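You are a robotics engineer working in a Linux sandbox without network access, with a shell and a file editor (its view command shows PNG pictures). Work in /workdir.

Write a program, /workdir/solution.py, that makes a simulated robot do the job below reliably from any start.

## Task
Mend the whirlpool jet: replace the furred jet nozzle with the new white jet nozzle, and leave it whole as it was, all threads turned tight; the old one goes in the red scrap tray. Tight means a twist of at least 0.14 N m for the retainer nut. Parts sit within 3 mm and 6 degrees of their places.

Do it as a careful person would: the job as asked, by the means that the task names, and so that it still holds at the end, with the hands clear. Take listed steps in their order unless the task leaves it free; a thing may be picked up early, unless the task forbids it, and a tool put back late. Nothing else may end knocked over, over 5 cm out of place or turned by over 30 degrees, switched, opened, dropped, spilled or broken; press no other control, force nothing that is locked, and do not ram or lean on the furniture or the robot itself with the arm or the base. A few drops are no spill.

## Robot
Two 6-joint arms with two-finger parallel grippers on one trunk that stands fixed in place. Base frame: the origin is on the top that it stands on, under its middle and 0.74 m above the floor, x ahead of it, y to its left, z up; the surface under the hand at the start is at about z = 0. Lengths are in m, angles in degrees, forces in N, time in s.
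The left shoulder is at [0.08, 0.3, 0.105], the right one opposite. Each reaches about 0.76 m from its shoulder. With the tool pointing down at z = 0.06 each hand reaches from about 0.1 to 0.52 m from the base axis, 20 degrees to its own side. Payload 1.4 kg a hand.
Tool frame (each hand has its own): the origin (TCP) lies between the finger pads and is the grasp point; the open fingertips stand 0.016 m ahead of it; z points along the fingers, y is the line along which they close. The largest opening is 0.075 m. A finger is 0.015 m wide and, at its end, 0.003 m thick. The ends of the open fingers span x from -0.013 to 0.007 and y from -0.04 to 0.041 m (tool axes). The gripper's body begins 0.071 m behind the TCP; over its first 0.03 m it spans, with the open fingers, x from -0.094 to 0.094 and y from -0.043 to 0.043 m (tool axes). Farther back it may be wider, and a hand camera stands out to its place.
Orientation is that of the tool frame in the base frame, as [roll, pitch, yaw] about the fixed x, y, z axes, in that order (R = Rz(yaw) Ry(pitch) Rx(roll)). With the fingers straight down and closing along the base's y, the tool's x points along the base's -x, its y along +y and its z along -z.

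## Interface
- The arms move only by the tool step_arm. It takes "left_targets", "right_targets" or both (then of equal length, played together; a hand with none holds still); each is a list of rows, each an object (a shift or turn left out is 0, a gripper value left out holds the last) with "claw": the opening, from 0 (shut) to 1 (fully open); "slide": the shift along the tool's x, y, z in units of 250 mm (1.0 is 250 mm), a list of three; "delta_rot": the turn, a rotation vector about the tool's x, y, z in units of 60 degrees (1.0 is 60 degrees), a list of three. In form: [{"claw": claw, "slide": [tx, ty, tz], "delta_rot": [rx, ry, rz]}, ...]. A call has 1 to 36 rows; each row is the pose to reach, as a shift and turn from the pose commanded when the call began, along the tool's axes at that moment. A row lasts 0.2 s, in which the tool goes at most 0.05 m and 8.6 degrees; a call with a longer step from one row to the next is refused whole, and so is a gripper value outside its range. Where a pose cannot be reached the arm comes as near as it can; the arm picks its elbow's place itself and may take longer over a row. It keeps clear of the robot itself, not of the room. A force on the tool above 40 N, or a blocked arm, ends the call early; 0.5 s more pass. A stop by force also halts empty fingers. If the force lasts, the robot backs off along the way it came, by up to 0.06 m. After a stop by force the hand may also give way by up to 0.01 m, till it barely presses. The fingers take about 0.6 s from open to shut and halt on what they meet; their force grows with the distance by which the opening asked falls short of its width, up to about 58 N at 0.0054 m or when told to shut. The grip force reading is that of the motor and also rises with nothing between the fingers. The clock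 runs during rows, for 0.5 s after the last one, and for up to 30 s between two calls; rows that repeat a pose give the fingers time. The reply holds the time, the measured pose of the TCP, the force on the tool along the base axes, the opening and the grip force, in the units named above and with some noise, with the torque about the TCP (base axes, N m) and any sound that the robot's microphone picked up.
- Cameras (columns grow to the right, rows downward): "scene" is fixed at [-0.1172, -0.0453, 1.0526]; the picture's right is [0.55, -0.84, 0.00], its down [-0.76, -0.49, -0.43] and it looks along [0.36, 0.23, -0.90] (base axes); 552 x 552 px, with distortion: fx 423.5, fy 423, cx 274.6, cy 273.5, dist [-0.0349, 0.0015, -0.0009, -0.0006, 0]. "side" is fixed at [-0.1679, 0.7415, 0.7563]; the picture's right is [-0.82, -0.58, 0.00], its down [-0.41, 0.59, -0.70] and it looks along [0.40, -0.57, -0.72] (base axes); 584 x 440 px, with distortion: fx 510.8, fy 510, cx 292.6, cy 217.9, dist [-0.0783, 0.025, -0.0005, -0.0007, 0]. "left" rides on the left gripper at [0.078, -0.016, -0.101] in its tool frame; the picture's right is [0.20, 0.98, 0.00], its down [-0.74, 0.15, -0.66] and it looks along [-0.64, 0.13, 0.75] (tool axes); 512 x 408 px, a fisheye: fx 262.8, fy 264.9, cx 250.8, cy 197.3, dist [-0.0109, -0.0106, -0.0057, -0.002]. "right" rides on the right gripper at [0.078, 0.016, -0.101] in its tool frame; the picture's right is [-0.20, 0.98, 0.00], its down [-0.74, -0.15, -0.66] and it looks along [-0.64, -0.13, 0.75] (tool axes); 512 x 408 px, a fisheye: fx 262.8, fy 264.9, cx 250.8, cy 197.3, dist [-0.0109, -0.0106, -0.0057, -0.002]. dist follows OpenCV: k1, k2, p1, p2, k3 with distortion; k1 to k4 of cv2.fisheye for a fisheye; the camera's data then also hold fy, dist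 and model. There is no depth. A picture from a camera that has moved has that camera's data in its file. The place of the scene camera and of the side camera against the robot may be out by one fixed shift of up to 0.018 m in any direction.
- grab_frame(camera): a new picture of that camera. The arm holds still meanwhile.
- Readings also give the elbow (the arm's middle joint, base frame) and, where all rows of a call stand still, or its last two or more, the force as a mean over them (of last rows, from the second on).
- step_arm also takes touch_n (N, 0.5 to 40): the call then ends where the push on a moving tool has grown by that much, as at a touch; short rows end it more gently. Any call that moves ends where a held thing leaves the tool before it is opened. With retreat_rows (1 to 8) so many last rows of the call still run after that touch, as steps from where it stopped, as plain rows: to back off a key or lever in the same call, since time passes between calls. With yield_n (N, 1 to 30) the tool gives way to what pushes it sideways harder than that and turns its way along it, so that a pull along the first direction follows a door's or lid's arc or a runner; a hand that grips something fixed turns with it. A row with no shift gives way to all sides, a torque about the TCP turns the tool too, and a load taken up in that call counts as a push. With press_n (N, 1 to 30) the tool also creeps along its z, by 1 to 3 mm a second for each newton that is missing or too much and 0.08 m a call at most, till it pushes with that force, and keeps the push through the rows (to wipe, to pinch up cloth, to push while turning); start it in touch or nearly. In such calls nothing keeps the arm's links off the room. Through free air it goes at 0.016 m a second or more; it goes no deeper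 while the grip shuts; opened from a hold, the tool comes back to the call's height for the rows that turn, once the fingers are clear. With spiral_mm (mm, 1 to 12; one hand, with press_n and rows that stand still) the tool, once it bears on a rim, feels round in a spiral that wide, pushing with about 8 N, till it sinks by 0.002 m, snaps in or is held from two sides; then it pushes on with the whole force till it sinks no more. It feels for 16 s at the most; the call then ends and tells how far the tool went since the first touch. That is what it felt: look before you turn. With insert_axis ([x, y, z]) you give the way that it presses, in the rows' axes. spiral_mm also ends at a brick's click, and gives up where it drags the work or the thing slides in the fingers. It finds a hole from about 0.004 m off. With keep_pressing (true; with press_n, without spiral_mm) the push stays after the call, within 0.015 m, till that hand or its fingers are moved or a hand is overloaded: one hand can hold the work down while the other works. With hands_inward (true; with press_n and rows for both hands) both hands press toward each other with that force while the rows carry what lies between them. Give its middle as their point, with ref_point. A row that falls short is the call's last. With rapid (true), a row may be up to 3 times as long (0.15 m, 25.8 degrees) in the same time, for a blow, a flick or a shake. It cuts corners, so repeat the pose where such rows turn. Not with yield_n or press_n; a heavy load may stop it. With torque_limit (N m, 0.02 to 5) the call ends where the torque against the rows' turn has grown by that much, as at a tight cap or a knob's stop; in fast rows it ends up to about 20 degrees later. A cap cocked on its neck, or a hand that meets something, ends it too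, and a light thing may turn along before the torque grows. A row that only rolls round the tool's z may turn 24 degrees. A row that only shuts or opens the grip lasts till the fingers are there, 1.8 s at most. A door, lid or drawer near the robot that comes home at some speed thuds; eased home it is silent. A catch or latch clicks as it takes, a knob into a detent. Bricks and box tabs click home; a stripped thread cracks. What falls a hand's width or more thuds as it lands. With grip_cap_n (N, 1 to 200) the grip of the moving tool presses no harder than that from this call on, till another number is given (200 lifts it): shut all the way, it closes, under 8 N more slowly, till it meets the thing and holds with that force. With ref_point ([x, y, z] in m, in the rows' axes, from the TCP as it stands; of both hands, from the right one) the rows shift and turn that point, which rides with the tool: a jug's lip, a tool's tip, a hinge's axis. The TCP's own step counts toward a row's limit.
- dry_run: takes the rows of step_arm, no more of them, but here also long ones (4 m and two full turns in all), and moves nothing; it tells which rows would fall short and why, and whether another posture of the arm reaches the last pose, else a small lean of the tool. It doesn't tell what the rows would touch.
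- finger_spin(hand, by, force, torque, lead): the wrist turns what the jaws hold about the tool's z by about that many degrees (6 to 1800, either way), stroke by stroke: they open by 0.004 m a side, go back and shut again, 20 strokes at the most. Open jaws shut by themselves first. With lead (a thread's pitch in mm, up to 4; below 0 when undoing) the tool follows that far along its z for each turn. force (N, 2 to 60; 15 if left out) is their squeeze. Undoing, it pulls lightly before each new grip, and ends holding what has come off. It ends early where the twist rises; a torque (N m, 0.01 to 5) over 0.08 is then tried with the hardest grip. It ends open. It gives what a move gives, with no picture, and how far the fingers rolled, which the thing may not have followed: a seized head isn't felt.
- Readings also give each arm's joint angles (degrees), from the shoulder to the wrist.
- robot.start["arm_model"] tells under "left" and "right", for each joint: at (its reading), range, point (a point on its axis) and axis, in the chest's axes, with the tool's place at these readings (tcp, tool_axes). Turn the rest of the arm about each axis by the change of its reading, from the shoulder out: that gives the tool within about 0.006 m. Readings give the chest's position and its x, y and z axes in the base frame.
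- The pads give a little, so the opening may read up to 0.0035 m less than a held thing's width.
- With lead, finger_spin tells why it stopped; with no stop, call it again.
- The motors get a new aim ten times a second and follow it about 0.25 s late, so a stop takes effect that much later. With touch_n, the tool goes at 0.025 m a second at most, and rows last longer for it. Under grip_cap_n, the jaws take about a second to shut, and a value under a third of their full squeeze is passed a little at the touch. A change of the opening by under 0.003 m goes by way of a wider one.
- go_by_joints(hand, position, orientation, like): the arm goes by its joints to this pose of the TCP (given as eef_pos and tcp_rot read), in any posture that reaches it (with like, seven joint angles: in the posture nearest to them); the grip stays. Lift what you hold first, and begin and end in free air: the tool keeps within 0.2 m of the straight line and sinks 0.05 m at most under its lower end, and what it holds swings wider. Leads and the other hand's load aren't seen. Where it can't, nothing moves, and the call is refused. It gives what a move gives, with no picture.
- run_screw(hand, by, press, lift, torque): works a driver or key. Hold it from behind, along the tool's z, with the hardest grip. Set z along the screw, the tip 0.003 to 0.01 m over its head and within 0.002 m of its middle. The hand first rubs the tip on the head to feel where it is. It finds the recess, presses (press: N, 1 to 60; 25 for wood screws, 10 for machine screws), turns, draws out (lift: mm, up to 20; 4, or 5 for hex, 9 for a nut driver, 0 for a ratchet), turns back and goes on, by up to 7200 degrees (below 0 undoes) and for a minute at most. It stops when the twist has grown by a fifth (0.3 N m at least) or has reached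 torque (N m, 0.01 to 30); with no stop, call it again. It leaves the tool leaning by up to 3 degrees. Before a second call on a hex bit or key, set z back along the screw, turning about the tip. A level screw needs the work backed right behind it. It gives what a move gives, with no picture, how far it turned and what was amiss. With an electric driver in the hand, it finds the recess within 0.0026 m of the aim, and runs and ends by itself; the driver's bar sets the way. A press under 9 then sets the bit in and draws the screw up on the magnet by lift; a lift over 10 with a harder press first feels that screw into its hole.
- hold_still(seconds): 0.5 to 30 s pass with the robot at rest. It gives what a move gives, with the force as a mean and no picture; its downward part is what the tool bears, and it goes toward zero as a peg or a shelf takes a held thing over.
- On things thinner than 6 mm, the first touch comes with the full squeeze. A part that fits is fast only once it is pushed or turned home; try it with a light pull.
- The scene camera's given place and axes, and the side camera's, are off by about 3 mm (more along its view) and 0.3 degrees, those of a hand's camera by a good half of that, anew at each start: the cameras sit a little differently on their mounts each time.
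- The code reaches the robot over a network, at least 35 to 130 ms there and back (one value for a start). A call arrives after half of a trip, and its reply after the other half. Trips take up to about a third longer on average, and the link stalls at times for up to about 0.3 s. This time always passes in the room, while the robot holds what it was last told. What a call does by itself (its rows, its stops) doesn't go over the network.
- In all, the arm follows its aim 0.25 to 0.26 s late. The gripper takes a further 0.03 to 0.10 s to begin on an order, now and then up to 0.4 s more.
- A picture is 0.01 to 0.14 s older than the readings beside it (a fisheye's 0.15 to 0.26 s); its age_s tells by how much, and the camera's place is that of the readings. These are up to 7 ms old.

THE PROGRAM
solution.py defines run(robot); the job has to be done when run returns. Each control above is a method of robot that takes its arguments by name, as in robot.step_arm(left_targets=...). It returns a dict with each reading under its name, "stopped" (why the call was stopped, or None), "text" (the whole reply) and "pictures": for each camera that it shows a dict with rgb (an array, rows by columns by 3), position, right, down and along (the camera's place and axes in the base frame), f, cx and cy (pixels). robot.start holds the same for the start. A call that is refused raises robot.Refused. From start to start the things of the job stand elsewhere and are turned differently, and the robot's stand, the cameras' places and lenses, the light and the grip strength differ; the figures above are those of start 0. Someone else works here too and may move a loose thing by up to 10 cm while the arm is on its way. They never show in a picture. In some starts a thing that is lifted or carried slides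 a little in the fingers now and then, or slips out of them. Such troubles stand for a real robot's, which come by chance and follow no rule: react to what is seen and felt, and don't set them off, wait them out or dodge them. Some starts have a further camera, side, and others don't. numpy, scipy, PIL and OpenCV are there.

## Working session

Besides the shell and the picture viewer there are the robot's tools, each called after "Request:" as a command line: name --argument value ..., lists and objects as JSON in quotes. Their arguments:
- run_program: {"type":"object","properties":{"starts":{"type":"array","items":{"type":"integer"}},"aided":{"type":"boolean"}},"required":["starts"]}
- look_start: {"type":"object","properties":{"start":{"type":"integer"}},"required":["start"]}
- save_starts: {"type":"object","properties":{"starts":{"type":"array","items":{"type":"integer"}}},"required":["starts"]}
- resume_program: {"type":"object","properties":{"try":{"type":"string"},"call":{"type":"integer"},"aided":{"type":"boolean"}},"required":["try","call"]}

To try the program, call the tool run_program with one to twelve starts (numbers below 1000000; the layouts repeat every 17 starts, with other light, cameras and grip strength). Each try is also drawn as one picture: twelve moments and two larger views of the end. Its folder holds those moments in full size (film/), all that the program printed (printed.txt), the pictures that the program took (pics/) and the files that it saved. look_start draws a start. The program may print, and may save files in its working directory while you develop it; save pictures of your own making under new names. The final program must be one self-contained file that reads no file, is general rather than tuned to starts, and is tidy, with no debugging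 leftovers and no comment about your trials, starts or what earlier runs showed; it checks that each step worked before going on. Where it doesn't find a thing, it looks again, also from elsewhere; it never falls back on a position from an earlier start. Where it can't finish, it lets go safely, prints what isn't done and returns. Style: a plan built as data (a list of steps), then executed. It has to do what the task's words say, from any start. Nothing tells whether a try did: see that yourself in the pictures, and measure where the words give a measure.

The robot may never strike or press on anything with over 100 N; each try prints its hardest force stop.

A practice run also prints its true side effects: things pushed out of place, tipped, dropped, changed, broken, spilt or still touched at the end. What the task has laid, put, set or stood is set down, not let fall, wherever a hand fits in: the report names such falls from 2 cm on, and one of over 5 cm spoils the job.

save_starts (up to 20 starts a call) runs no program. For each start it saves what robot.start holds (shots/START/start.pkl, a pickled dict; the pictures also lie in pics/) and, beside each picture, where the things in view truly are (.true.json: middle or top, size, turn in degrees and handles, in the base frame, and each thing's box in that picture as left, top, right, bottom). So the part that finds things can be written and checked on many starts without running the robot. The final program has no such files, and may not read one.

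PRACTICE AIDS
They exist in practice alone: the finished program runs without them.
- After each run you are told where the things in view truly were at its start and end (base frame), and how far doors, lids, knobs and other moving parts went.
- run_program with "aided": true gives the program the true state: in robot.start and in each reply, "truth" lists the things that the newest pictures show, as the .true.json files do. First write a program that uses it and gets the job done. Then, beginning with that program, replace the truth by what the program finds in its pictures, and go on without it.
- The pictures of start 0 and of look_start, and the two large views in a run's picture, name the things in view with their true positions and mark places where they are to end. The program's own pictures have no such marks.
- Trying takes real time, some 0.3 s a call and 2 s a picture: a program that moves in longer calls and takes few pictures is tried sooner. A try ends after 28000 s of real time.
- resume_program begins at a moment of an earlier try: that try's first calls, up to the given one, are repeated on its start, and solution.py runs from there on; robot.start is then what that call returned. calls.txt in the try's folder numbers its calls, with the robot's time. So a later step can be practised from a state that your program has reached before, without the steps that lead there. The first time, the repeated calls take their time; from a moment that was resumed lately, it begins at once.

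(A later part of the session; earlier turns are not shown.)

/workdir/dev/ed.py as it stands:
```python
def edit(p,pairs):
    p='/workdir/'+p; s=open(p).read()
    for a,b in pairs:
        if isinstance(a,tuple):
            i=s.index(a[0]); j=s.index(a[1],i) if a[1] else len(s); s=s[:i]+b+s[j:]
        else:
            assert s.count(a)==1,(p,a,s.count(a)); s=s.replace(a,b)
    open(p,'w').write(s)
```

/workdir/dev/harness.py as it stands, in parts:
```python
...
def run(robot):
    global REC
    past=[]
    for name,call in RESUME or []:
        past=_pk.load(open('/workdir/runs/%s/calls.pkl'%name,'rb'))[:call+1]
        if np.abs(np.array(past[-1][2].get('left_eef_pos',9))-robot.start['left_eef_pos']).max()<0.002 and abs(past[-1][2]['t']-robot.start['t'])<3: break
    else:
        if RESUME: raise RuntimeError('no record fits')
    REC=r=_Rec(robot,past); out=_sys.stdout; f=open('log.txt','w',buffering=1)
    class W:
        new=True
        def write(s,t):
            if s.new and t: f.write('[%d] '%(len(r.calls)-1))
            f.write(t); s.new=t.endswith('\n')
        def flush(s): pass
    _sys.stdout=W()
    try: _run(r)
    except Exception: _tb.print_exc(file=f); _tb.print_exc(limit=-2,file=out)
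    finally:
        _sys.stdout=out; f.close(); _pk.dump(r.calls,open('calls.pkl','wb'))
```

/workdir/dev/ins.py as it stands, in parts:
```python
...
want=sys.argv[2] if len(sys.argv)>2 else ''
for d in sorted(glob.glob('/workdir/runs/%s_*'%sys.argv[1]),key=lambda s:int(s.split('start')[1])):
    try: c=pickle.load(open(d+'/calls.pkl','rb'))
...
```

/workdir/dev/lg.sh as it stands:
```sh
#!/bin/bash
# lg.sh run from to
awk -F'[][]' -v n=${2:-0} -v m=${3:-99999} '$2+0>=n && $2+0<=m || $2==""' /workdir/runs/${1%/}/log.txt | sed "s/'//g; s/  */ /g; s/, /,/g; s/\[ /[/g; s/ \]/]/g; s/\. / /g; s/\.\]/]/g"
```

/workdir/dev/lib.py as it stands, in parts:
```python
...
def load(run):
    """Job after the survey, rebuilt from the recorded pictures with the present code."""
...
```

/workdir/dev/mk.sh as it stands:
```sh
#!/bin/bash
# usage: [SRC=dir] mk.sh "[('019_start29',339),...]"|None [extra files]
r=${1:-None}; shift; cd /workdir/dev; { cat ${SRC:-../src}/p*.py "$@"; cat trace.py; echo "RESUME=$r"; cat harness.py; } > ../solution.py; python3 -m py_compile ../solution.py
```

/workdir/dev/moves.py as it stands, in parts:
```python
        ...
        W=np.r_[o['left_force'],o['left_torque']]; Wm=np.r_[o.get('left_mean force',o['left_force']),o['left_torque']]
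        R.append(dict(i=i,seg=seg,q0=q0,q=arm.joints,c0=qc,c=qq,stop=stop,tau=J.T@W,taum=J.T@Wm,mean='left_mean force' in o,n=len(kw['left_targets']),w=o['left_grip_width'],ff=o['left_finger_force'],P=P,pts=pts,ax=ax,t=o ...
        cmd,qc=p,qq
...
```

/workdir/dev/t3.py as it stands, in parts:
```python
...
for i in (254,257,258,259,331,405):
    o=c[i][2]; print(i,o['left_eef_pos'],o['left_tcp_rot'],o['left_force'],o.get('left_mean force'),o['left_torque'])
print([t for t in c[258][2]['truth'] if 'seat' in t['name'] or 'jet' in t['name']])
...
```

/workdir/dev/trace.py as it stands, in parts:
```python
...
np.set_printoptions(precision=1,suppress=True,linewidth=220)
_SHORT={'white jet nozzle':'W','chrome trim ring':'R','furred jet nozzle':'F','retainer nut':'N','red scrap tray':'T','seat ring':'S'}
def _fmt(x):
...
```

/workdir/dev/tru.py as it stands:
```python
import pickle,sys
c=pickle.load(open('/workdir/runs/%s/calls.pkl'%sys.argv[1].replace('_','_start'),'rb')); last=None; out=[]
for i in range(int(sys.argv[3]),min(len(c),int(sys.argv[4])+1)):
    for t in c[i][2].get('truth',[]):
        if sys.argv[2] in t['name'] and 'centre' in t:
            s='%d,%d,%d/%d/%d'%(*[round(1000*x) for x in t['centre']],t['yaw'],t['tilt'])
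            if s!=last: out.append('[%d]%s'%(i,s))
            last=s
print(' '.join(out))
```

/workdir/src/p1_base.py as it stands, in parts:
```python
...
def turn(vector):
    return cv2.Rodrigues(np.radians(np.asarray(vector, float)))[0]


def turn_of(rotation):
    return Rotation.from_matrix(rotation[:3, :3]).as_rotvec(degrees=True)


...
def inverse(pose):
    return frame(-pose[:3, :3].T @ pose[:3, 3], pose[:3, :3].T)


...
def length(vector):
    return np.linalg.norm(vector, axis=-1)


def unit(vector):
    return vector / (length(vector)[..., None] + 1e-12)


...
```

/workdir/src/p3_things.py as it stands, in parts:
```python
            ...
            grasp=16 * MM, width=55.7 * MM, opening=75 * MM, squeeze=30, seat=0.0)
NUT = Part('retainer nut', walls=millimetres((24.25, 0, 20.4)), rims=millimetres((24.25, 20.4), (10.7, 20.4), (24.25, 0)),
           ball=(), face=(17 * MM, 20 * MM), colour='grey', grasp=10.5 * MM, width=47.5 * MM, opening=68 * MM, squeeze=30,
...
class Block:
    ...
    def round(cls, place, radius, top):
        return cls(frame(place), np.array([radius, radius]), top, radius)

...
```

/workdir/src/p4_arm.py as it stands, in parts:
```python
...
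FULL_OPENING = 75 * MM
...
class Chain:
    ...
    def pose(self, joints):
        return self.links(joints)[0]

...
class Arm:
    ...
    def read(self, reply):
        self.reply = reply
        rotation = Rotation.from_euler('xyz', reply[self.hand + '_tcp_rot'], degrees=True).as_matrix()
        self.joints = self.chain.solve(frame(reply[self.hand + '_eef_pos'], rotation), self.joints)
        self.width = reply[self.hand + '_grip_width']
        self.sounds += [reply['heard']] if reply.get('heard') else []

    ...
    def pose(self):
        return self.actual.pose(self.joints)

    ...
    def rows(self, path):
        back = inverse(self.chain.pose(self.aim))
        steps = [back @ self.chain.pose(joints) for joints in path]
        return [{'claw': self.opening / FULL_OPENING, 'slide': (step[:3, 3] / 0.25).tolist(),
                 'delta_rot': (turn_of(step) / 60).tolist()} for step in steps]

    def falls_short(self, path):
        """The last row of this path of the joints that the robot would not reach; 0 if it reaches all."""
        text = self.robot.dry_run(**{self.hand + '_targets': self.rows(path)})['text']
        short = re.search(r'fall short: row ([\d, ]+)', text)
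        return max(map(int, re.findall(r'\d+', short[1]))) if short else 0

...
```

```bash
cd /workdir && cat > dev/slide.py <<'E'
# slide.py RUN...: changes of the held part's true place against the tool while carried
import pickle,glob,sys,numpy as np
from scipy.spatial.transform import Rotation as Ro
Wd={'white jet nozzle':.014,'furred jet nozzle':.014,'retainer nut':.0475,'chrome trim ring':.0557}
for d in sorted(sum([glob.glob('/workdir/runs/%s_*'%a) for a in sys.argv[1:]],[])):
    try: c=pickle.load(open(d+'/calls.pkl','rb'))
    except Exception: continue
    last={}; ev=[]
    for i,(n,k,o) in enumerate(c):
        if 'left_eef_pos' not in o: continue
        R=Ro.from_euler('xyz',o['left_tcp_rot'],degrees=True).as_matrix(); now={}
        for t in o.get('truth',[]):
            if t['name'] in Wd and o['left_finger_force']>8 and abs(o['left_grip_width']-Wd[t['name']])<.003:
                p=R.T@(np.array(t['centre'])-o['left_eef_pos'])*1000
                if np.linalg.norm(p)<45:
                    now[t['name']]=p
                    if t['name'] in last and abs(p-last[t['name']])[2]>2.6: ev.append('%s@%d:%s'%(t['name'][:3],i,np.round(p-last[t['name']]).astype(int).tolist()))
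        last=now
    print(d[14:],' '.join(ev).replace(', ',','))
E
python3 dev/slide.py 018 019 024
```

```text
018_start13 
018_start14 ret@68:[0,8,-3] ret@77:[0,8,-3] ret@85:[-2,9,-3] ret@93:[-2,8,-3] ret@101:[-2,9,-3] ret@109:[-2,8,-3] ret@115:[7,2,3] whi@174:[-4,-2,-3] ret@216:[-5,-1,-3] chr@638:[3,-3,3]
018_start15 
018_start16 
018_start3 ret@256:[3,2,-3] ret@271:[3,1,-3] ret@278:[3,2,-3] ret@287:[3,2,-3] chr@322:[-2,-1,6]
018_start5 
018_start6 ret@75:[2,4,3] ret@84:[3,4,3] ret@93:[3,4,3] ret@102:[3,4,3] ret@110:[3,4,3] ret@123:[-5,-1,-3] ret@230:[7,-2,3] ret@254:[-4,-5,-3] ret@278:[-3,-4,-3] ret@285:[-4,-4,-3] ret@292:[-3,-4,-3]
018_start7 
019_start19 ret@121:[-5,7,-3] ret@129:[-5,6,-3] ret@137:[-5,6,-3] ret@145:[-5,7,-3] ret@153:[-6,6,-3] ret@162:[-4,6,-3]
019_start22 
019_start25 ret@90:[-2,4,3] ret@99:[-1,3,4] ret@109:[-2,3,4] ret@118:[-1,3,4] ret@127:[-1,3,4] ret@136:[-1,3,4] ret@137:[-7,-5,-3] ret@142:[7,-6,3] ret@262:[0,-1,-5] ret@269:[8,3,3] ret@270:[0,-2,-5] ret@277:[0,-2,-5] ret@284:[0,-2,-5] ret@291:[-1,-1,-4]
019_start26 ret@293:[-4,4,-3] ret@401:[-2,-4,3] ret@410:[-4,5,-3] chr@522:[3,3,-3]
019_start29 ret@63:[-20,39,-5] ret@64:[-20,-12,5] ret@72:[-21,37,-5] ret@73:[-19,-12,6] ret@82:[-19,40,-6] ret@83:[-20,-13,6] ret@91:[-22,38,-5] ret@92:[-19,-13,6] ret@99:[-22,39,-6] ret@100:[-19,-13,5] ret@108:[-22,38,-5] ret@109:[-19,-13,5] fur@147:[-10,-24,3] fur@158:[5,1,6] fur@163:[-9,-3,-9] whi@203:[1,0,3] ret@244:[-31,-30,6] ret@262:[29,9,-5] ret@263:[11,-35,5] ret@269:[30,9,-5] ret@270:[10,-35,4] ret@276:[29,10,-5] ret@277:[10,-35,5] ret@283:[30,10,-5] ret@284:[10,-35,5] ret@290:[30,10,-5] ret@291:[10,-35,5] ret@297:[30,10,-5]
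019_start30 
019_start31 ret@65:[-1,8,-3] ret@75:[-1,8,-3] ret@84:[-1,8,-3] ret@93:[-2,7,-3] ret@102:[0,8,-3] ret@111:[0,7,-3] ret@117:[7,3,3] whi@175:[-4,-1,-3] ret@216:[-7,-3,-3]
019_start33 chr@293:[-1,0,12] chr@328:[-2,0,6]
019_start35 ret@107:[0,-1,4] ret@205:[2,1,-4]
019_start38 ret@109:[5,0,3] ret@222:[-3,0,-3]
024_start18 ret@109:[-1,-2,3] ret@202:[1,3,-3]
024_start21 
024_start34 
024_start36 ret@174:[-4,6,-3] ret@183:[-5,6,-3] ret@192:[-4,6,-3] ret@201:[-5,6,-3] ret@210:[-5,6,-3] ret@219:[-5,6,-3]
024_start44 ret@65:[-11,19,-3] ret@66:[-11,-7,3] ret@75:[-11,20,-3] ret@76:[-11,-7,3] ret@85:[-11,20,-4] ret@86:[-11,-7,4] ret@93:[-12,20,-4] ret@94:[-11,-7,3] ret@101:[-12,20,-3] ret@102:[-11,-7,3] ret@111:[-12,20,-3] ret@112:[-11,-7,3] ret@117:[9,0,-3] ret@227:[-12,4,3] ret@257:[19,4,-3] ret@258:[6,-18,3] ret@274:[4,-18,3] ret@299:[17,5,-3]
024_start45 whi@179:[2,-2,-3]
024_start53 ret@193:[-5,7,-3] ret@201:[-5,6,-3] ret@210:[-5,7,-3] ret@220:[-5,7,-3] ret@228:[-5,6,-3] ret@236:[-5,6,-3]
```

```bash
cd /workdir && dev/lg.sh 019_start33 288 300 | grep -v -E "fit_|look" | cut -c1-140; python3 dev/tru.py 019_33 trim 288 300; dev/lg.sh 019_start33 300 330 | grep -E "plan_grip|lower|=====|w 5[56]" | cut -c1-130 | head -20; python3 dev/tru.py 019_33 trim 301 332
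```

```text
[289] mv t668 n10 <[302.6 290.6 25] z[0 0.4] y179> lag [0.2 1 0.1 -0.9 -0.1 -0] F [0.8 0.3 3.3] Tz 0.05 w 75.0 
[290] mv t670 n5 <[302.4 290.9 24.7] z[-0.1 0.4] y179> lag [0.2 0.9 0.1 -0.9 -0.1 -0.1] F [1.6 -0.2 3.8] Tz 0.06 w 55.7 
[291] mv t673 n8 <[301.5 291 53.7] z[-0.6 0.4] y179> lag [0.3 -1.1 -1.5 -0 0.1 0] F [0.2 -0 -4.1] Tz 0.00 w 55.7 
[293] mv t675 n8 <[299.5 291 140.3] z[-1.6 0.5] y179> lag [0.2 -0.5 -1.4 -0.5 0 -0.1] F [-1 0.1 -3.1] Tz -0.03 w 55.7 
[294] mv t678 n11 <[282.1 132.3 139] z[0.4 -0.2] y144> lag [0.2 0.8 -1.8 -0.1 0.1 -0] F [-5.5 4.3 -4.1] Tz -0.02 w 55.7 
[295] in_hand <[-1.8 0.2 38.1] z[-0.5 0.3] y180>
[295] jet <[282.1 134 55.5] z[0.5 0] y1> held <[1.2 -3.7 45.8] z[-0.4 0.1] y-37>
[298] mv t683 n5 <[281.6 132.1 154.4] z[-0 0.1] y144> lag [0.3 0.5 -1.5 -0.1 0.1 -0] F [-5.3 4.8 -4.1] Tz -0.05 w 55.7 
[299] mv t686 n11 <[305 291.1 156.9] z[0.4 0.8] y179> lag [-0.1 -1.2 0.8 -1.3 -0.4 0] F [6.5 -0.8 3.5] Tz 0.04 w 54.6 
[300] mv t688 n8 <[307.1 290.5 70.8] z[1.3 0.7] y179> lag [0.1 0.9 0.3 -0.5 -1.3 -0.1] F [-1 -0.4 1.6] Tz 0.02 w 54.6 
[288]304,291,17/-55/0 [290]304,292,17/-55/0 [291]303,292,45/-55/0 [293]301,292,120/-53/1 [294]282,134,118/-89/1 [296]282,133,118/-89/1 [298]282,133,133/-89/1 [299]307,291,136/-46/1 [300]310,291,50/-46/2
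[304] lower () -> -0.000392
[309] plan_grip (trim ring) -> (<[305.6 291.8 -0.6] z[0 0] y-0>,<[0 0 26] z[0 0] y180>)
[315] plan_grip (trim ring) -> (<[306 291.1 -1.1] z[0 0] y-1>,<[0 0 26] z[0 0] y180>)
[301]310,291,50/-46/2 [302]307,291,25/-46/1 [303]307,292,21/-46/1 [304]307,292,18/-46/1 [306]306,292,17/-46/0 [324]307,293,17/-46/0 [325]305,293,47/-46/0 [327]303,293,133/-46/1 [328]282,136,124/-81/1 [329]282,136,125/-81/1 [330]283,135,111/-81/1 [332]279,138,104/-81/1
```

```bash
cd /workdir && dev/mk.sh None
```

```text
(no output)
```

Request:
run_program --starts '[70,87,37,39,40,41,42,43]' --aided true

```text
start 70: the program ran to its end; ended at 175 s after 262 calls; force stops 0; side effects: none; picture: runs/025_start70/film.png
truly, at the start (base frame, m): white jet nozzle middle [0.138, 0.248, 0.018], turned 136.0 degrees; chrome trim ring middle [0.23, 0.287, 0.073], turned -90.0 degrees; furred jet nozzle middle [0.23, 0.287, 0.083], turned -90.0 degrees; jet scrap top [0.191, 0.117, 0.004], turned -157.0 degrees; jet leaflet middle [0.518, 0.253, 0.133], turned -92.0 degrees; drain cover middle [0.36, -0.333, 0.004], turned -90.0 degrees; drain leaflet middle [0.544, -0.243, 0.133], turned -90.0 degrees; green mosaic tile middle [0.388, -0.088, 0.006], turned -88.0 degrees; white mosaic tile middle [0.308, -0.088, 0.006], turned -87.0 degrees; red scrap tray middle [0.191, 0.117, 0.013], turned -157.0 degrees; green mosaic tile middle [0.228, -0.088, 0.006], turned -95.0 degrees; spacer block middle [0.145, -0.203, 0.007], turned 0.0 degrees; blue mosaic tile middle [0.388, -0.003, 0.006], turned -92.0 degrees; blue mosaic tile middle [0.308, -0.003, 0.006], turned -86.0 degrees; spacer block middle [0.145, -0.103, 0.007], turned 0.0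 degrees; white mosaic tile middle [0.228, -0.003, 0.006], turned -93.0 degrees
truly, at the end (base frame, m): white jet nozzle middle [0.138, 0.248, 0.018], turned 136.0 degrees; retainer nut middle [0.23, 0.287, 0.074], turned -90.0 degrees; chrome trim ring middle [0.313, 0.146, 0.017], turned -118.0 degrees; furred jet nozzle middle [0.23, 0.287, 0.083], turned -90.0 degrees; jet scrap top [0.191, 0.117, 0.004], turned -157.0 degrees; drain cover middle [0.36, -0.333, 0.004], turned -90.0 degrees; drain leaflet middle [0.544, -0.243, 0.133], turned -90.0 degrees; red scrap tray middle [0.191, 0.117, 0.013], turned -157.0 degrees; green mosaic tile middle [0.388, -0.088, 0.006], turned -88.0 degrees; white mosaic tile middle [0.308, -0.088, 0.006], turned -87.0 degrees; green mosaic tile middle [0.228, -0.088, 0.006], turned -95.0 degrees; jet leaflet middle [0.518, 0.253, 0.133], turned -92.0 degrees; spacer block middle [0.145, -0.203, 0.007], turned 0.0 degrees; blue mosaic tile middle [0.388, -0.003, 0.006], turned -92.0 degrees; blue mosaic tile middle [0.308, -0.003, 0.006], turned -86.0 degrees; white mosaic tile middle [0.228, -0.003, 0.006], turned -93.0 degrees

start 87: the program ran to its end; ended at 189 s after 284 calls; force stops 0; side effects: none; picture: runs/025_start87/film.png
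truly, at the start (base frame, m): white jet nozzle middle [0.138, 0.248, 0.018], turned 136.0 degrees; retainer nut middle [0.23, 0.287, 0.074], turned -90.0 degrees; chrome trim ring middle [0.23, 0.287, 0.073], turned -90.0 degrees; furred jet nozzle middle [0.23, 0.287, 0.083], turned -90.0 degrees; jet scrap top [0.191, 0.117, 0.004], turned -157.0 degrees; jet leaflet middle [0.517, 0.253, 0.133], turned -92.0 degrees; drain cover middle [0.36, -0.333, 0.004], turned -90.0 degrees; drain leaflet middle [0.544, -0.243, 0.133], turned -90.0 degrees; green mosaic tile middle [0.388, -0.088, 0.006], turned -88.0 degrees; white mosaic tile middle [0.308, -0.088, 0.006], turned -87.0 degrees; red scrap tray middle [0.191, 0.117, 0.013], turned -157.0 degrees; green mosaic tile middle [0.228, -0.088, 0.006], turned -95.0 degrees; spacer block middle [0.145, -0.203, 0.007], turned 0.0 degrees; blue mosaic tile middle [0.388, -0.003, 0.006], turned -92.0 degrees; blue mosaic tile middle [0.308, -0.003, 0.006], turned -86.0 degrees; spacer block middle [0.145, -0.103, 0.007], turned 0.0 degrees
truly, at the end (base frame, m): white jet nozzle middle [0.138, 0.248, 0.018], turned 136.0 degrees; retainer nut middle [0.23, 0.287, 0.074], turned -90.0 degrees; chrome trim ring middle [0.314, 0.144, 0.017], turned -117.0 degrees; furred jet nozzle middle [0.23, 0.287, 0.083], turned -90.0 degrees; jet scrap top [0.191, 0.117, 0.004], turned -157.0 degrees; drain cover middle [0.36, -0.333, 0.004], turned -90.0 degrees; drain leaflet middle [0.544, -0.243, 0.133], turned -90.0 degrees; red scrap tray middle [0.191, 0.117, 0.013], turned -157.0 degrees; green mosaic tile middle [0.388, -0.088, 0.006], turned -88.0 degrees; white mosaic tile middle [0.308, -0.088, 0.006], turned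 -87.0 degrees; spacer block middle [0.145, -0.203, 0.007], turned 0.0 degrees; green mosaic tile middle [0.228, -0.088, 0.006], turned -95.0 degrees; jet leaflet middle [0.517, 0.253, 0.133], turned -92.0 degrees; blue mosaic tile middle [0.388, -0.003, 0.006], turned -92.0 degrees; blue mosaic tile middle [0.308, -0.003, 0.006], turned -86.0 degrees; white mosaic tile middle [0.228, -0.003, 0.006], turned -93.0 degrees

start 37: the program ran to its end; ended at 173 s after 162 calls; force stops 0; side effects: none; picture: runs/025_start37/film.png
truly, at the start (base frame, m): white jet nozzle middle [0.293, 0.019, 0.018], turned -87.0 degrees; retainer nut middle [0.28, 0.137, 0.074], turned -90.0 degrees; chrome trim ring middle [0.28, 0.137, 0.073], turned -90.0 degrees; furred jet nozzle middle [0.28, 0.137, 0.083], turned -90.0 degrees; jet scrap top [0.265, 0.294, 0.004], turned -87.0 degrees; white mosaic tile middle [0.358, -0.238, 0.006], turned -87.0 degrees; green mosaic tile middle [0.438, -0.238, 0.006], turned -88.0 degrees; green mosaic tile middle [0.278, -0.238, 0.006], turned -95.0 degrees; red scrap tray middle [0.265, 0.294, 0.013], turned -87.0 degrees; blue mosaic tile middle [0.358, -0.153, 0.006], turned -86.0 degrees; blue mosaic tile middle [0.438, -0.153, 0.006], turned -92.0 degrees; drain leaflet middle [0.594, -0.393, 0.133], turned -90.0 degrees; jet leaflet middle [0.53, 0.126, 0.133], turned -80.0 degrees; white mosaic tile middle [0.278, -0.153, 0.006], turned -93.0 degrees; drain cover middle [0.41, -0.483, 0.004], turned -90.0 degrees; spacer block middle [0.195, -0.253, 0.007], turned 0.0 degrees
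truly, at the end (base frame, m): white jet nozzle middle [0.293, 0.019, 0.018], turned -87.0 degrees; retainer nut middle [0.28, 0.137, 0.074], turned -90.0 degrees; chrome trim ring middle [0.136, 0.148, 0.017], turned -144.0 degrees; furred jet nozzle middle [0.28, 0.137, 0.083], turned -90.0 degrees; jet scrap top [0.265, 0.294, 0.004], turned -87.0 degrees; white mosaic tile middle [0.358, -0.238, 0.006], turned -87.0 degrees; green mosaic tile middle [0.438, -0.238, 0.006], turned -88.0 degrees; green mosaic tile middle [0.278, -0.238, 0.006], turned -95.0 degrees; blue mosaic tile middle [0.358, -0.153, 0.006], turned -86.0 degrees; blue mosaic tile middle [0.438, -0.153, 0.006], turned -92.0 degrees; drain leaflet middle [0.594, -0.393, 0.133], turned -90.0 degrees; red scrap tray middle [0.265, 0.294, 0.013], turned -87.0 degrees; white mosaic tile middle [0.278, -0.153, 0.006], turned -93.0 degrees; drain cover middle [0.41, -0.483, 0.004], turned -90.0 degrees; spacer block middle [0.195, -0.253, 0.007], turned 0.0 degrees; spacer block middle [0.195, -0.353, 0.007], turned 0.0 degrees

start 39: the program ran to its end; ended at 165 s after 156 calls; force stops 0; side effects: none; picture: runs/025_start39/film.png
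truly, at the start (base frame, m): white jet nozzle middle [0.15, 0.395, 0.018], turned 64.0 degrees; retainer nut middle [0.23, 0.287, 0.074], turned -90.0 degrees; chrome trim ring middle [0.23, 0.287, 0.073], turned -90.0 degrees; furred jet nozzle middle [0.23, 0.287, 0.083], turned -90.0 degrees; jet scrap top [0.274, 0.433, 0.004], turned -97.0 degrees; jet leaflet middle [0.503, 0.272, 0.133], turned -94.0 degrees; drain cover middle [0.36, -0.333, 0.004], turned -90.0 degrees; drain leaflet middle [0.544, -0.243, 0.133], turned -90.0 degrees; red scrap tray middle [0.274, 0.433, 0.013], turned -97.0 degrees; green mosaic tile middle [0.388, -0.088, 0.006], turned -88.0 degrees; white mosaic tile middle [0.308, -0.088, 0.006], turned -87.0 degrees; green mosaic tile middle [0.228, -0.088, 0.006], turned -95.0 degrees; spacer block middle [0.145, -0.203, 0.007], turned 0.0 degrees; blue mosaic tile middle [0.388, -0.003, 0.006], turned -92.0 degrees; blue mosaic tile middle [0.308, -0.003, 0.006], turned -86.0 degrees; spacer block middle [0.145, -0.103, 0.007], turned 0.0 degrees
truly, at the end (base frame, m): white jet nozzle middle [0.15, 0.395, 0.018], turned 64.0 degrees; retainer nut middle [0.23, 0.287, 0.074], turned -90.0 degrees; chrome trim ring middle [0.227, 0.141, 0.017], turned -131.0 degrees; furred jet nozzle middle [0.23, 0.287, 0.083], turned -90.0 degrees; jet scrap top [0.274, 0.433, 0.004], turned -97.0 degrees; drain cover middle [0.36, -0.333, 0.004], turned -90.0 degrees; drain leaflet middle [0.544, -0.243, 0.133], turned -90.0 degrees; red scrap tray middle [0.274, 0.433, 0.013], turned -97.0 degrees; green mosaic tile middle [0.388, -0.088, 0.006], turned -88.0 degrees; white mosaic tile middle [0.308, -0.088, 0.006], turned -87.0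 degrees; jet leaflet middle [0.503, 0.272, 0.133], turned -94.0 degrees; green mosaic tile middle [0.228, -0.088, 0.006], turned -95.0 degrees; spacer block middle [0.145, -0.203, 0.007], turned 0.0 degrees; blue mosaic tile middle [0.388, -0.003, 0.006], turned -92.0 degrees; white mosaic tile middle [0.228, -0.003, 0.006], turned -93.0 degrees; blue mosaic tile middle [0.308, -0.003, 0.006], turned -86.0 degrees

start 40: the program ran to its end; ended at 176 s after 177 calls; force stops 0; side effects: none; picture: runs/025_start40/film.png
truly, at the start (base frame, m): white jet nozzle middle [0.287, 0.216, 0.018], turned 140.0 degrees; retainer nut middle [0.28, 0.337, 0.074], turned -90.0 degrees; chrome trim ring middle [0.28, 0.337, 0.073], turned -90.0 degrees; furred jet nozzle middle [0.28, 0.337, 0.083], turned -90.0 degrees; jet scrap top [0.212, 0.489, 0.004], turned -95.0 degrees; drain cover middle [0.41, -0.283, 0.004], turned -90.0 degrees; jet leaflet middle [0.524, 0.312, 0.133], turned -93.0 degrees; drain leaflet middle [0.594, -0.193, 0.133], turned -90.0 degrees; spacer block middle [0.195, -0.153, 0.007], turned 0.0 degrees; blue mosaic tile middle [0.358, 0.047, 0.006], turned -86.0 degrees; blue mosaic tile middle [0.438, 0.047, 0.006], turned -92.0 degrees; white mosaic tile middle [0.358, -0.038, 0.006], turned -87.0 degrees; green mosaic tile middle [0.438, -0.038, 0.006], turned -88.0 degrees; red scrap tray middle [0.212, 0.489, 0.013], turned -95.0 degrees; white mosaic tile middle [0.278, 0.047, 0.006], turned -93.0 degrees; green mosaic tile middle [0.278, -0.038, 0.006], turned -95.0 degrees
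truly, at the end (base frame, m): white jet nozzle middle [0.287, 0.216, 0.018], turned 140.0 degrees; retainer nut middle [0.28, 0.337, 0.074], turned -90.0 degrees; chrome trim ring middle [0.194, 0.197, 0.017], turned -140.0 degrees; furred jet nozzle middle [0.28, 0.337, 0.083], turned -90.0 degrees; jet scrap top [0.212, 0.489, 0.004], turned -95.0 degrees; drain cover middle [0.41, -0.283, 0.004], turned -90.0 degrees; drain leaflet middle [0.594, -0.193, 0.133], turned -90.0 degrees; red scrap tray middle [0.212, 0.489, 0.013], turned -95.0 degrees; jet leaflet middle [0.524, 0.312, 0.133], turned -93.0 degrees; spacer block middle [0.195, -0.153, 0.007], turned 0.0 degrees; white mosaic tile middle [0.358, -0.038, 0.006], turned -87.0 degrees; green mosaic tile middle [0.438, -0.038, 0.006], turned -88.0 degrees; green mosaic tile middle [0.278, -0.038, 0.006], turned -95.0 degrees; white mosaic tile middle [0.278, 0.047, 0.006], turned -93.0 degrees; hair basket middle [0.2, 0.047, 0.023], turned -90.0 degrees; spacer block middle [0.195, -0.053, 0.007], turned 0.0 degrees

start 41: the program ran to its end; ended at 165 s after 172 calls; force stops 0; side effects: none; picture: runs/025_start41/film.png
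truly, at the start (base frame, m): white jet nozzle middle [0.349, 0.127, 0.018], turned 0.0 degrees; retainer nut middle [0.28, 0.137, 0.074], turned -90.0 degrees; chrome trim ring middle [0.28, 0.137, 0.073], turned -90.0 degrees; furred jet nozzle middle [0.28, 0.137, 0.083], turned -90.0 degrees; jet scrap top [0.26, 0.284, 0.004], turned -94.0 degrees; red scrap tray middle [0.26, 0.284, 0.013], turned -94.0 degrees; white mosaic tile middle [0.358, -0.238, 0.006], turned -87.0 degrees; green mosaic tile middle [0.438, -0.238, 0.006], turned -88.0 degrees; green mosaic tile middle [0.278, -0.238, 0.006], turned -95.0 degrees; blue mosaic tile middle [0.358, -0.153, 0.006], turned -86.0 degrees; blue mosaic tile middle [0.438, -0.153, 0.006], turned -92.0 degrees; drain leaflet middle [0.594, -0.393, 0.133], turned -90.0 degrees; white mosaic tile middle [0.278, -0.153, 0.006], turned -93.0 degrees; drain cover middle [0.41, -0.483, 0.004], turned -90.0 degrees; spacer block middle [0.195, -0.253, 0.007], turned 0.0 degrees; spacer block middle [0.195, -0.353, 0.007], turned 0.0 degrees
truly, at the end (base frame, m): white jet nozzle middle [0.349, 0.127, 0.018], turned 0.0 degrees; retainer nut middle [0.28, 0.137, 0.074], turned -90.0 degrees; chrome trim ring middle [0.147, 0.139, 0.017], turned -147.0 degrees; furred jet nozzle middle [0.28, 0.137, 0.083], turned -90.0 degrees; jet scrap top [0.26, 0.284, 0.004], turned -94.0 degrees; white mosaic tile middle [0.358, -0.238, 0.006], turned -87.0 degrees; green mosaic tile middle [0.438, -0.238, 0.006], turned -88.0 degrees; green mosaic tile middle [0.278, -0.238, 0.006], turned -95.0 degrees; blue mosaic tile middle [0.358, -0.153, 0.006], turned -86.0 degrees; blue mosaic tile middle [0.438, -0.153, 0.006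], turned -92.0 degrees; red scrap tray middle [0.26, 0.284, 0.013], turned -94.0 degrees; drain leaflet middle [0.594, -0.393, 0.133], turned -90.0 degrees; white mosaic tile middle [0.278, -0.153, 0.006], turned -93.0 degrees; drain cover middle [0.41, -0.483, 0.004], turned -90.0 degrees; jet leaflet middle [0.506, 0.12, 0.133], turned -81.0 degrees; spacer block middle [0.195, -0.253, 0.007], turned 0.0 degrees

start 42: the program ran to its end; ended at 185 s after 178 calls; force stops 0; side effects: none; picture: runs/025_start42/film.png
truly, at the start (base frame, m): white jet nozzle middle [0.252, 0.084, 0.018], turned -63.0 degrees; chrome trim ring middle [0.23, 0.287, 0.073], turned -90.0 degrees; furred jet nozzle middle [0.23, 0.287, 0.083], turned -90.0 degrees; jet scrap top [0.225, 0.439, 0.004], turned -74.0 degrees; jet leaflet middle [0.5, 0.282, 0.133], turned -80.0 degrees; drain cover middle [0.36, -0.333, 0.004], turned -90.0 degrees; drain leaflet middle [0.544, -0.243, 0.133], turned -90.0 degrees; green mosaic tile middle [0.388, -0.088, 0.006], turned -88.0 degrees; white mosaic tile middle [0.308, -0.088, 0.006], turned -87.0 degrees; red scrap tray middle [0.225, 0.439, 0.013], turned -74.0 degrees; green mosaic tile middle [0.228, -0.088, 0.006], turned -95.0 degrees; spacer block middle [0.145, -0.203, 0.007], turned 0.0 degrees; blue mosaic tile middle [0.388, -0.003, 0.006], turned -92.0 degrees; blue mosaic tile middle [0.308, -0.003, 0.006], turned -86.0 degrees; spacer block middle [0.145, -0.103, 0.007], turned 0.0 degrees; white mosaic tile middle [0.228, -0.003, 0.006], turned -93.0 degrees
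truly, at the end (base frame, m): white jet nozzle middle [0.252, 0.084, 0.018], turned -63.0 degrees; retainer nut middle [0.23, 0.287, 0.074], turned -90.0 degrees; chrome trim ring middle [0.181, 0.134, 0.017], turned -135.0 degrees; furred jet nozzle middle [0.23, 0.287, 0.083], turned -90.0 degrees; jet scrap top [0.225, 0.439, 0.004], turned -74.0 degrees; drain cover middle [0.36, -0.333, 0.004], turned -90.0 degrees; drain leaflet middle [0.544, -0.243, 0.133], turned -90.0 degrees; red scrap tray middle [0.225, 0.439, 0.013], turned -74.0 degrees; green mosaic tile middle [0.388, -0.088, 0.006], turned -88.0 degrees; white mosaic tile middle [0.308, -0.088, 0.006], turned -87.0 degrees; jet leaflet middle [0.5, 0.282, 0.133], turned -80.0 degrees; green mosaic tile middle [0.228, -0.088, 0.006], turned -95.0 degrees; spacer block middle [0.145, -0.203, 0.007], turned 0.0 degrees; blue mosaic tile middle [0.388, -0.003, 0.006], turned -92.0 degrees; blue mosaic tile middle [0.308, -0.003, 0.006], turned -86.0 degrees; white mosaic tile middle [0.228, -0.003, 0.006], turned -93.0 degrees

start 43: the program ran to its end; ended at 149 s after 154 calls; force stops 0; side effects: none; picture: runs/025_start43/film.png
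truly, at the start (base frame, m): white jet nozzle middle [0.141, 0.162, 0.018], turned -163.0 degrees; chrome trim ring middle [0.23, 0.187, 0.073], turned -90.0 degrees; furred jet nozzle middle [0.23, 0.187, 0.083], turned -90.0 degrees; jet scrap top [0.192, 0.364, 0.004], turned -86.0 degrees; drain leaflet middle [0.544, -0.343, 0.133], turned -90.0 degrees; green mosaic tile middle [0.388, -0.188, 0.006], turned -88.0 degrees; jet leaflet middle [0.505, 0.18, 0.133], turned -84.0 degrees; white mosaic tile middle [0.308, -0.188, 0.006], turned -87.0 degrees; drain cover middle [0.36, -0.433, 0.004], turned -90.0 degrees; blue mosaic tile middle [0.388, -0.103, 0.006], turned -92.0 degrees; green mosaic tile middle [0.228, -0.188, 0.006], turned -95.0 degrees; blue mosaic tile middle [0.308, -0.103, 0.006], turned -86.0 degrees; red scrap tray middle [0.192, 0.364, 0.013], turned -86.0 degrees; spacer block middle [0.145, -0.303, 0.007], turned 0.0 degrees; white mosaic tile middle [0.228, -0.103, 0.006], turned -93.0 degrees; spacer block middle [0.145, -0.203, 0.007], turned 0.0 degrees
truly, at the end (base frame, m): white jet nozzle middle [0.141, 0.162, 0.018], turned -163.0 degrees; retainer nut middle [0.23, 0.187, 0.074], turned -90.0 degrees; chrome trim ring middle [0.227, 0.037, 0.017], turned -114.0 degrees; furred jet nozzle middle [0.23, 0.187, 0.083], turned -90.0 degrees; jet scrap top [0.192, 0.364, 0.004], turned -86.0 degrees; drain leaflet middle [0.544, -0.343, 0.133], turned -90.0 degrees; green mosaic tile middle [0.388, -0.188, 0.006], turned -88.0 degrees; white mosaic tile middle [0.308, -0.188, 0.006], turned -87.0 degrees; drain cover middle [0.36, -0.433, 0.004], turned -90.0 degrees; blue mosaic tile middle [0.388, -0.103, 0.006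], turned -92.0 degrees; green mosaic tile middle [0.228, -0.188, 0.006], turned -95.0 degrees; red scrap tray middle [0.192, 0.364, 0.013], turned -86.0 degrees; blue mosaic tile middle [0.308, -0.103, 0.006], turned -86.0 degrees; spacer block middle [0.145, -0.303, 0.007], turned 0.0 degrees; jet leaflet middle [0.505, 0.18, 0.133], turned -84.0 degrees; white mosaic tile middle [0.228, -0.103, 0.006], turned -93.0 degrees
```

```bash
cd /workdir && python3 dev/ev.py 025 | cut -c1-130 | head -7; python3 - <<'E'
import pickle
c=pickle.load(open('/workdir/runs/025_start43/calls.pkl','rb'))
print([(i,o['text'][:330]) for i,(n,k,o) in enumerate(c) if n=='dry_run' and 'short' in o['text']][-2:])
E
dev/lg.sh 025_start43 88 104 | cut -c1-140 | grep -v -E "fit_|look|jet <"
```

```text
## 025_start37 calls 163 t173 lower 2 | 
     [98] unscrew the retainer nut: the arm cannot reach there
     [117] unscrew the retainer nut: the arm cannot reach there
     [134] unscrew the retainer nut: the arm cannot reach there
     [155] unscrew the retainer nut: the arm cannot reach there
     [162] not done: unscrew the retainer nut; put the retainer nut aside; take the furred nozzle out; put the furred nozzle in th
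## 025_start39 calls 157 t165 lower 2 | 
[(146, 'left hand would fall short: row 34, 35, 36 (row 34: joint 6 at its end (1 is at the shoulder); short by 0.002 m and 145.0 degrees; another posture of the arm reaches the last pose)'), (147, 'left hand would fall short: row 35, 36 (row 35: joint 6 at its end (1 is at the shoulder); short by 0.001 m and 142.0 degrees; another posture of the arm reaches the last pose)')]
[89] mv t91 n16 <[233.2 185 108.9] z[0.3 0.1] y52> lag [-0.6 -0.8 0.9 -0.3 -0.4 0.5] F [2.3 -3.6 2.6] Tz -0.07 w 67.9 
[90] see_fitted (retainer nut) -> (1.07,0.0327,0.622)
[92] mv t94 n8 <[230.8 184.4 85.6] z[0.5 -0] y54> lag [-0.1 0.6 0.8 -0.1 -0.2 -0.9] F [1.3 1 2.9] Tz -0.05 w 67.9 
[93] mv t96 n5 <[231.4 184 84.5] z[0.4 0] y54> lag [-0.1 0.2 0.8 0.1 -0.1 0.7] F [1 -0.1 3.5] Tz 0.03 w 48.1 
[96] unscrew the retainer nut: the arm cannot reach there
[97] mv t98 n2 <[231.3 183.6 84.6] z[0.4 0] y54> lag [-0.3 -0.2 0 -0 -0.1 0.1] F [-1 1 -0.9] Tz 0.08 w 48.1 
[98] mv t99 n3 <[231.5 183.9 84.6] z[0.4 0] y54> lag [-0.2 -0.2 0 -0 -0.1 0.1] F [-0.8 0.9 -0.6] Tz 0.03 w 68.1 
[99] mv t100 n2 <[231.3 183.7 84.6] z[0.5 -0] y54> lag [-0.3 -0 -0.1 0.1 -0.1 0.1] F [-1.3 0.7 -0.1] Tz -0.02 w 68.1 
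[101] mv t102 n9 <[231 184.6 134.5] z[0.2 0.2] y54> lag [-0.1 0.4 -0.9 0.1 -0 0.2] F [-2.9 3.1 -3.1] Tz -0.03 w 68.1 
[101] ===== unscrew the retainer nut
[104] mv t104 n5 <[232.5 185.3 135.4] z[0.4 -0.1] y52> lag [-0.2 -0.7 0.9 -0.1 -0.1 0.4] F [1.9 -3.4 2.8] Tz 0.06 w 68.1 
```

```bash
cd /workdir && cat > /tmp/e.py <<'E'
exec(open('/workdir/dev/ed.py').read())
edit('src/p4_arm.py',[
(("        back = inverse(self.chain.pose(self.aim))","    def falls_short"),
'''        """A path of the joints as rows for the robot; the turns run on past half a turn."""
        back, rows, last = inverse(self.chain.pose(self.aim)), [], np.zeros(3)
        for joints in path:
            step = back @ self.chain.pose(joints)
            ways = np.array([turn_of(step), turn_of(step) - 360 * unit(turn_of(step))])
            last = ways[length(ways - last).argmin()]
            rows.append({'claw': self.opening / FULL_OPENING, 'slide': (step[:3, 3] / 0.25).tolist(),
                         'delta_rot': (last / 60).tolist()})
        return rows

'''),
])
E
python3 /tmp/e.py; dev/mk.sh None
```

```text
(no output)
```

Request:
run_program --starts '[70,36]' --aided true

```text
start 70: the program ran to its end; ended at 737 s after 776 calls; force stops 0; side effects: none; picture: runs/026_start70/film.png
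truly, at the start (base frame, m): white jet nozzle middle [0.138, 0.248, 0.018], turned 136.0 degrees; chrome trim ring middle [0.23, 0.287, 0.073], turned -90.0 degrees; furred jet nozzle middle [0.23, 0.287, 0.083], turned -90.0 degrees; jet scrap top [0.191, 0.117, 0.004], turned -157.0 degrees; jet leaflet middle [0.518, 0.253, 0.133], turned -92.0 degrees; drain cover middle [0.36, -0.333, 0.004], turned -90.0 degrees; drain leaflet middle [0.544, -0.243, 0.133], turned -90.0 degrees; green mosaic tile middle [0.388, -0.088, 0.006], turned -88.0 degrees; white mosaic tile middle [0.308, -0.088, 0.006], turned -87.0 degrees; red scrap tray middle [0.191, 0.117, 0.013], turned -157.0 degrees; green mosaic tile middle [0.228, -0.088, 0.006], turned -95.0 degrees; spacer block middle [0.145, -0.203, 0.007], turned 0.0 degrees; blue mosaic tile middle [0.388, -0.003, 0.006], turned -92.0 degrees; blue mosaic tile middle [0.308, -0.003, 0.006], turned -86.0 degrees; spacer block middle [0.145, -0.103, 0.007], turned 0.0 degrees; white mosaic tile middle [0.228, -0.003, 0.006], turned -93.0 degrees
truly, at the end (base frame, m): white jet nozzle middle [0.23, 0.287, 0.083], turned 129.0 degrees; retainer nut middle [0.23, 0.287, 0.074], turned -28.0 degrees; chrome trim ring middle [0.23, 0.287, 0.073], turned -89.0 degrees; furred jet nozzle middle [0.188, 0.124, 0.022], turned -140.0 degrees; jet scrap top [0.191, 0.117, 0.004], turned -157.0 degrees; drain cover middle [0.36, -0.333, 0.004], turned -90.0 degrees; drain leaflet middle [0.544, -0.243, 0.133], turned -90.0 degrees; red scrap tray middle [0.191, 0.117, 0.013], turned -157.0 degrees; green mosaic tile middle [0.388, -0.088, 0.006], turned -88.0 degrees; white mosaic tile middle [0.308, -0.088, 0.006],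 turned -87.0 degrees; jet leaflet middle [0.518, 0.253, 0.133], turned -92.0 degrees; green mosaic tile middle [0.228, -0.088, 0.006], turned -95.0 degrees; spacer block middle [0.145, -0.203, 0.007], turned 0.0 degrees; blue mosaic tile middle [0.388, -0.003, 0.006], turned -92.0 degrees; blue mosaic tile middle [0.308, -0.003, 0.006], turned -86.0 degrees; white mosaic tile middle [0.228, -0.003, 0.006], turned -93.0 degrees

start 36: the program ran to its end; ended at 785 s after 887 calls; force stops 0; side effects: none; picture: runs/026_start36/film.png
truly, at the start (base frame, m): white jet nozzle middle [0.138, 0.248, 0.018], turned 136.0 degrees; chrome trim ring middle [0.23, 0.287, 0.073], turned -90.0 degrees; furred jet nozzle middle [0.23, 0.287, 0.083], turned -90.0 degrees; jet scrap top [0.191, 0.117, 0.004], turned -157.0 degrees; jet leaflet middle [0.517, 0.253, 0.133], turned -92.0 degrees; drain cover middle [0.36, -0.333, 0.004], turned -90.0 degrees; drain leaflet middle [0.544, -0.243, 0.133], turned -90.0 degrees; green mosaic tile middle [0.388, -0.088, 0.006], turned -88.0 degrees; white mosaic tile middle [0.308, -0.088, 0.006], turned -87.0 degrees; red scrap tray middle [0.191, 0.117, 0.013], turned -157.0 degrees; green mosaic tile middle [0.228, -0.088, 0.006], turned -95.0 degrees; spacer block middle [0.145, -0.203, 0.007], turned 0.0 degrees; blue mosaic tile middle [0.388, -0.003, 0.006], turned -92.0 degrees; blue mosaic tile middle [0.308, -0.003, 0.006], turned -86.0 degrees; spacer block middle [0.145, -0.103, 0.007], turned 0.0 degrees; white mosaic tile middle [0.228, -0.003, 0.006], turned -93.0 degrees
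truly, at the end (base frame, m): white jet nozzle middle [0.23, 0.287, 0.083], turned 131.0 degrees; retainer nut middle [0.23, 0.287, 0.074], turned -27.0 degrees; chrome trim ring middle [0.309, 0.149, 0.017], turned -116.0 degrees; furred jet nozzle middle [0.191, 0.118, 0.022], turned -140.0 degrees; jet scrap top [0.191, 0.117, 0.004], turned -157.0 degrees; drain cover middle [0.36, -0.333, 0.004], turned -90.0 degrees; drain leaflet middle [0.544, -0.243, 0.133], turned -90.0 degrees; red scrap tray middle [0.191, 0.117, 0.013], turned -157.0 degrees; blue mosaic tile middle [0.308, -0.003, 0.006], turned -86.0 degrees; white mosaic tile middle [0.228, -0.003, 0.006], turned -93.0 degrees; blue mosaic tile middle [0.388, -0.003, 0.006], turned -92.0 degrees; green mosaic tile middle [0.388, -0.088, 0.006], turned -88.0 degrees; jet leaflet middle [0.517, 0.253, 0.133], turned -92.0 degrees; white mosaic tile middle [0.308, -0.088, 0.006], turned -87.0 degrees; hair basket middle [0.15, -0.003, 0.023], turned -90.0 degrees; spacer block middle [0.145, -0.203, 0.007], turned 0.0 degrees
```

```bash
cd /workdir; python3 dev/ev.py 026 | cut -c1-190; grep -E "=====|rub|sits|see_fitted|lower|snap" runs/026_start36/log.txt | tail -32 | sed 's/  */ /g' | cut -c1-160
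```

```text
## 026_start36 calls 888 t785 lower 0 -1 -1 -2 7 0 | 
     [693] snap the trim ring on: the trim ring does not stay in its place
     [756] snap the trim ring on: the trim ring does not stay in its place
     [819] snap the trim ring on: the trim ring does not stay in its place
     [882] snap the trim ring on: the trim ring does not stay in its place
     [887] not done: snap the trim ring on; stand clear
## 026_start70 calls 777 t737 lower 0 1 1 -1 -0 -2 | 
     [618] snap the trim ring on: the trim ring does not stay in its place
     [681] snap the trim ring on: the trim ring does not stay in its place
[63] ===== find the white nozzle
[164] ===== pull the trim ring off
[170] see_fitted (trim ring) -> (-0.681, 0.106, 1.09)
[181] ===== put the trim ring aside
[194] lower () -> 0.000248
[208] ===== unscrew the retainer nut
[214] see_fitted (retainer nut) -> (1.38, 0.232, 0.514)
[285] ===== put the retainer nut aside
[300] lower () -> -0.00122
[305] ===== take the furred nozzle out
[311] see_fitted (furred nozzle) -> (-1.48, 0.0231, 0.436)
[322] ===== put the furred nozzle in the scrap tray
[343] lower () -> -0.000994
[348] ===== seat the white nozzle
[474] lower () -> -0.00177
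[479] see_fitted (white nozzle) -> (0.166, 0.403, 0.158)
[479] sits (white nozzle) -> True
[479] ===== screw the retainer nut on tight
[539] lower () -> 0.0071
[543] rub () -> True
[547] lower () -> 6.52e-05
[631] see_fitted (retainer nut) -> (0.188, 0.061, 0.549)
[631] sits (retainer nut) -> True
[631] ===== snap the trim ring on
[693] snap the trim ring on: the trim ring does not stay in its place
[696] ===== snap the trim ring on
[756] snap the trim ring on: the trim ring does not stay in its place
[759] ===== snap the trim ring on
[819] snap the trim ring on: the trim ring does not stay in its place
[822] ===== snap the trim ring on
[882] snap the trim ring on: the trim ring does not stay in its place
[887] not done: snap the trim ring on; stand clear
```

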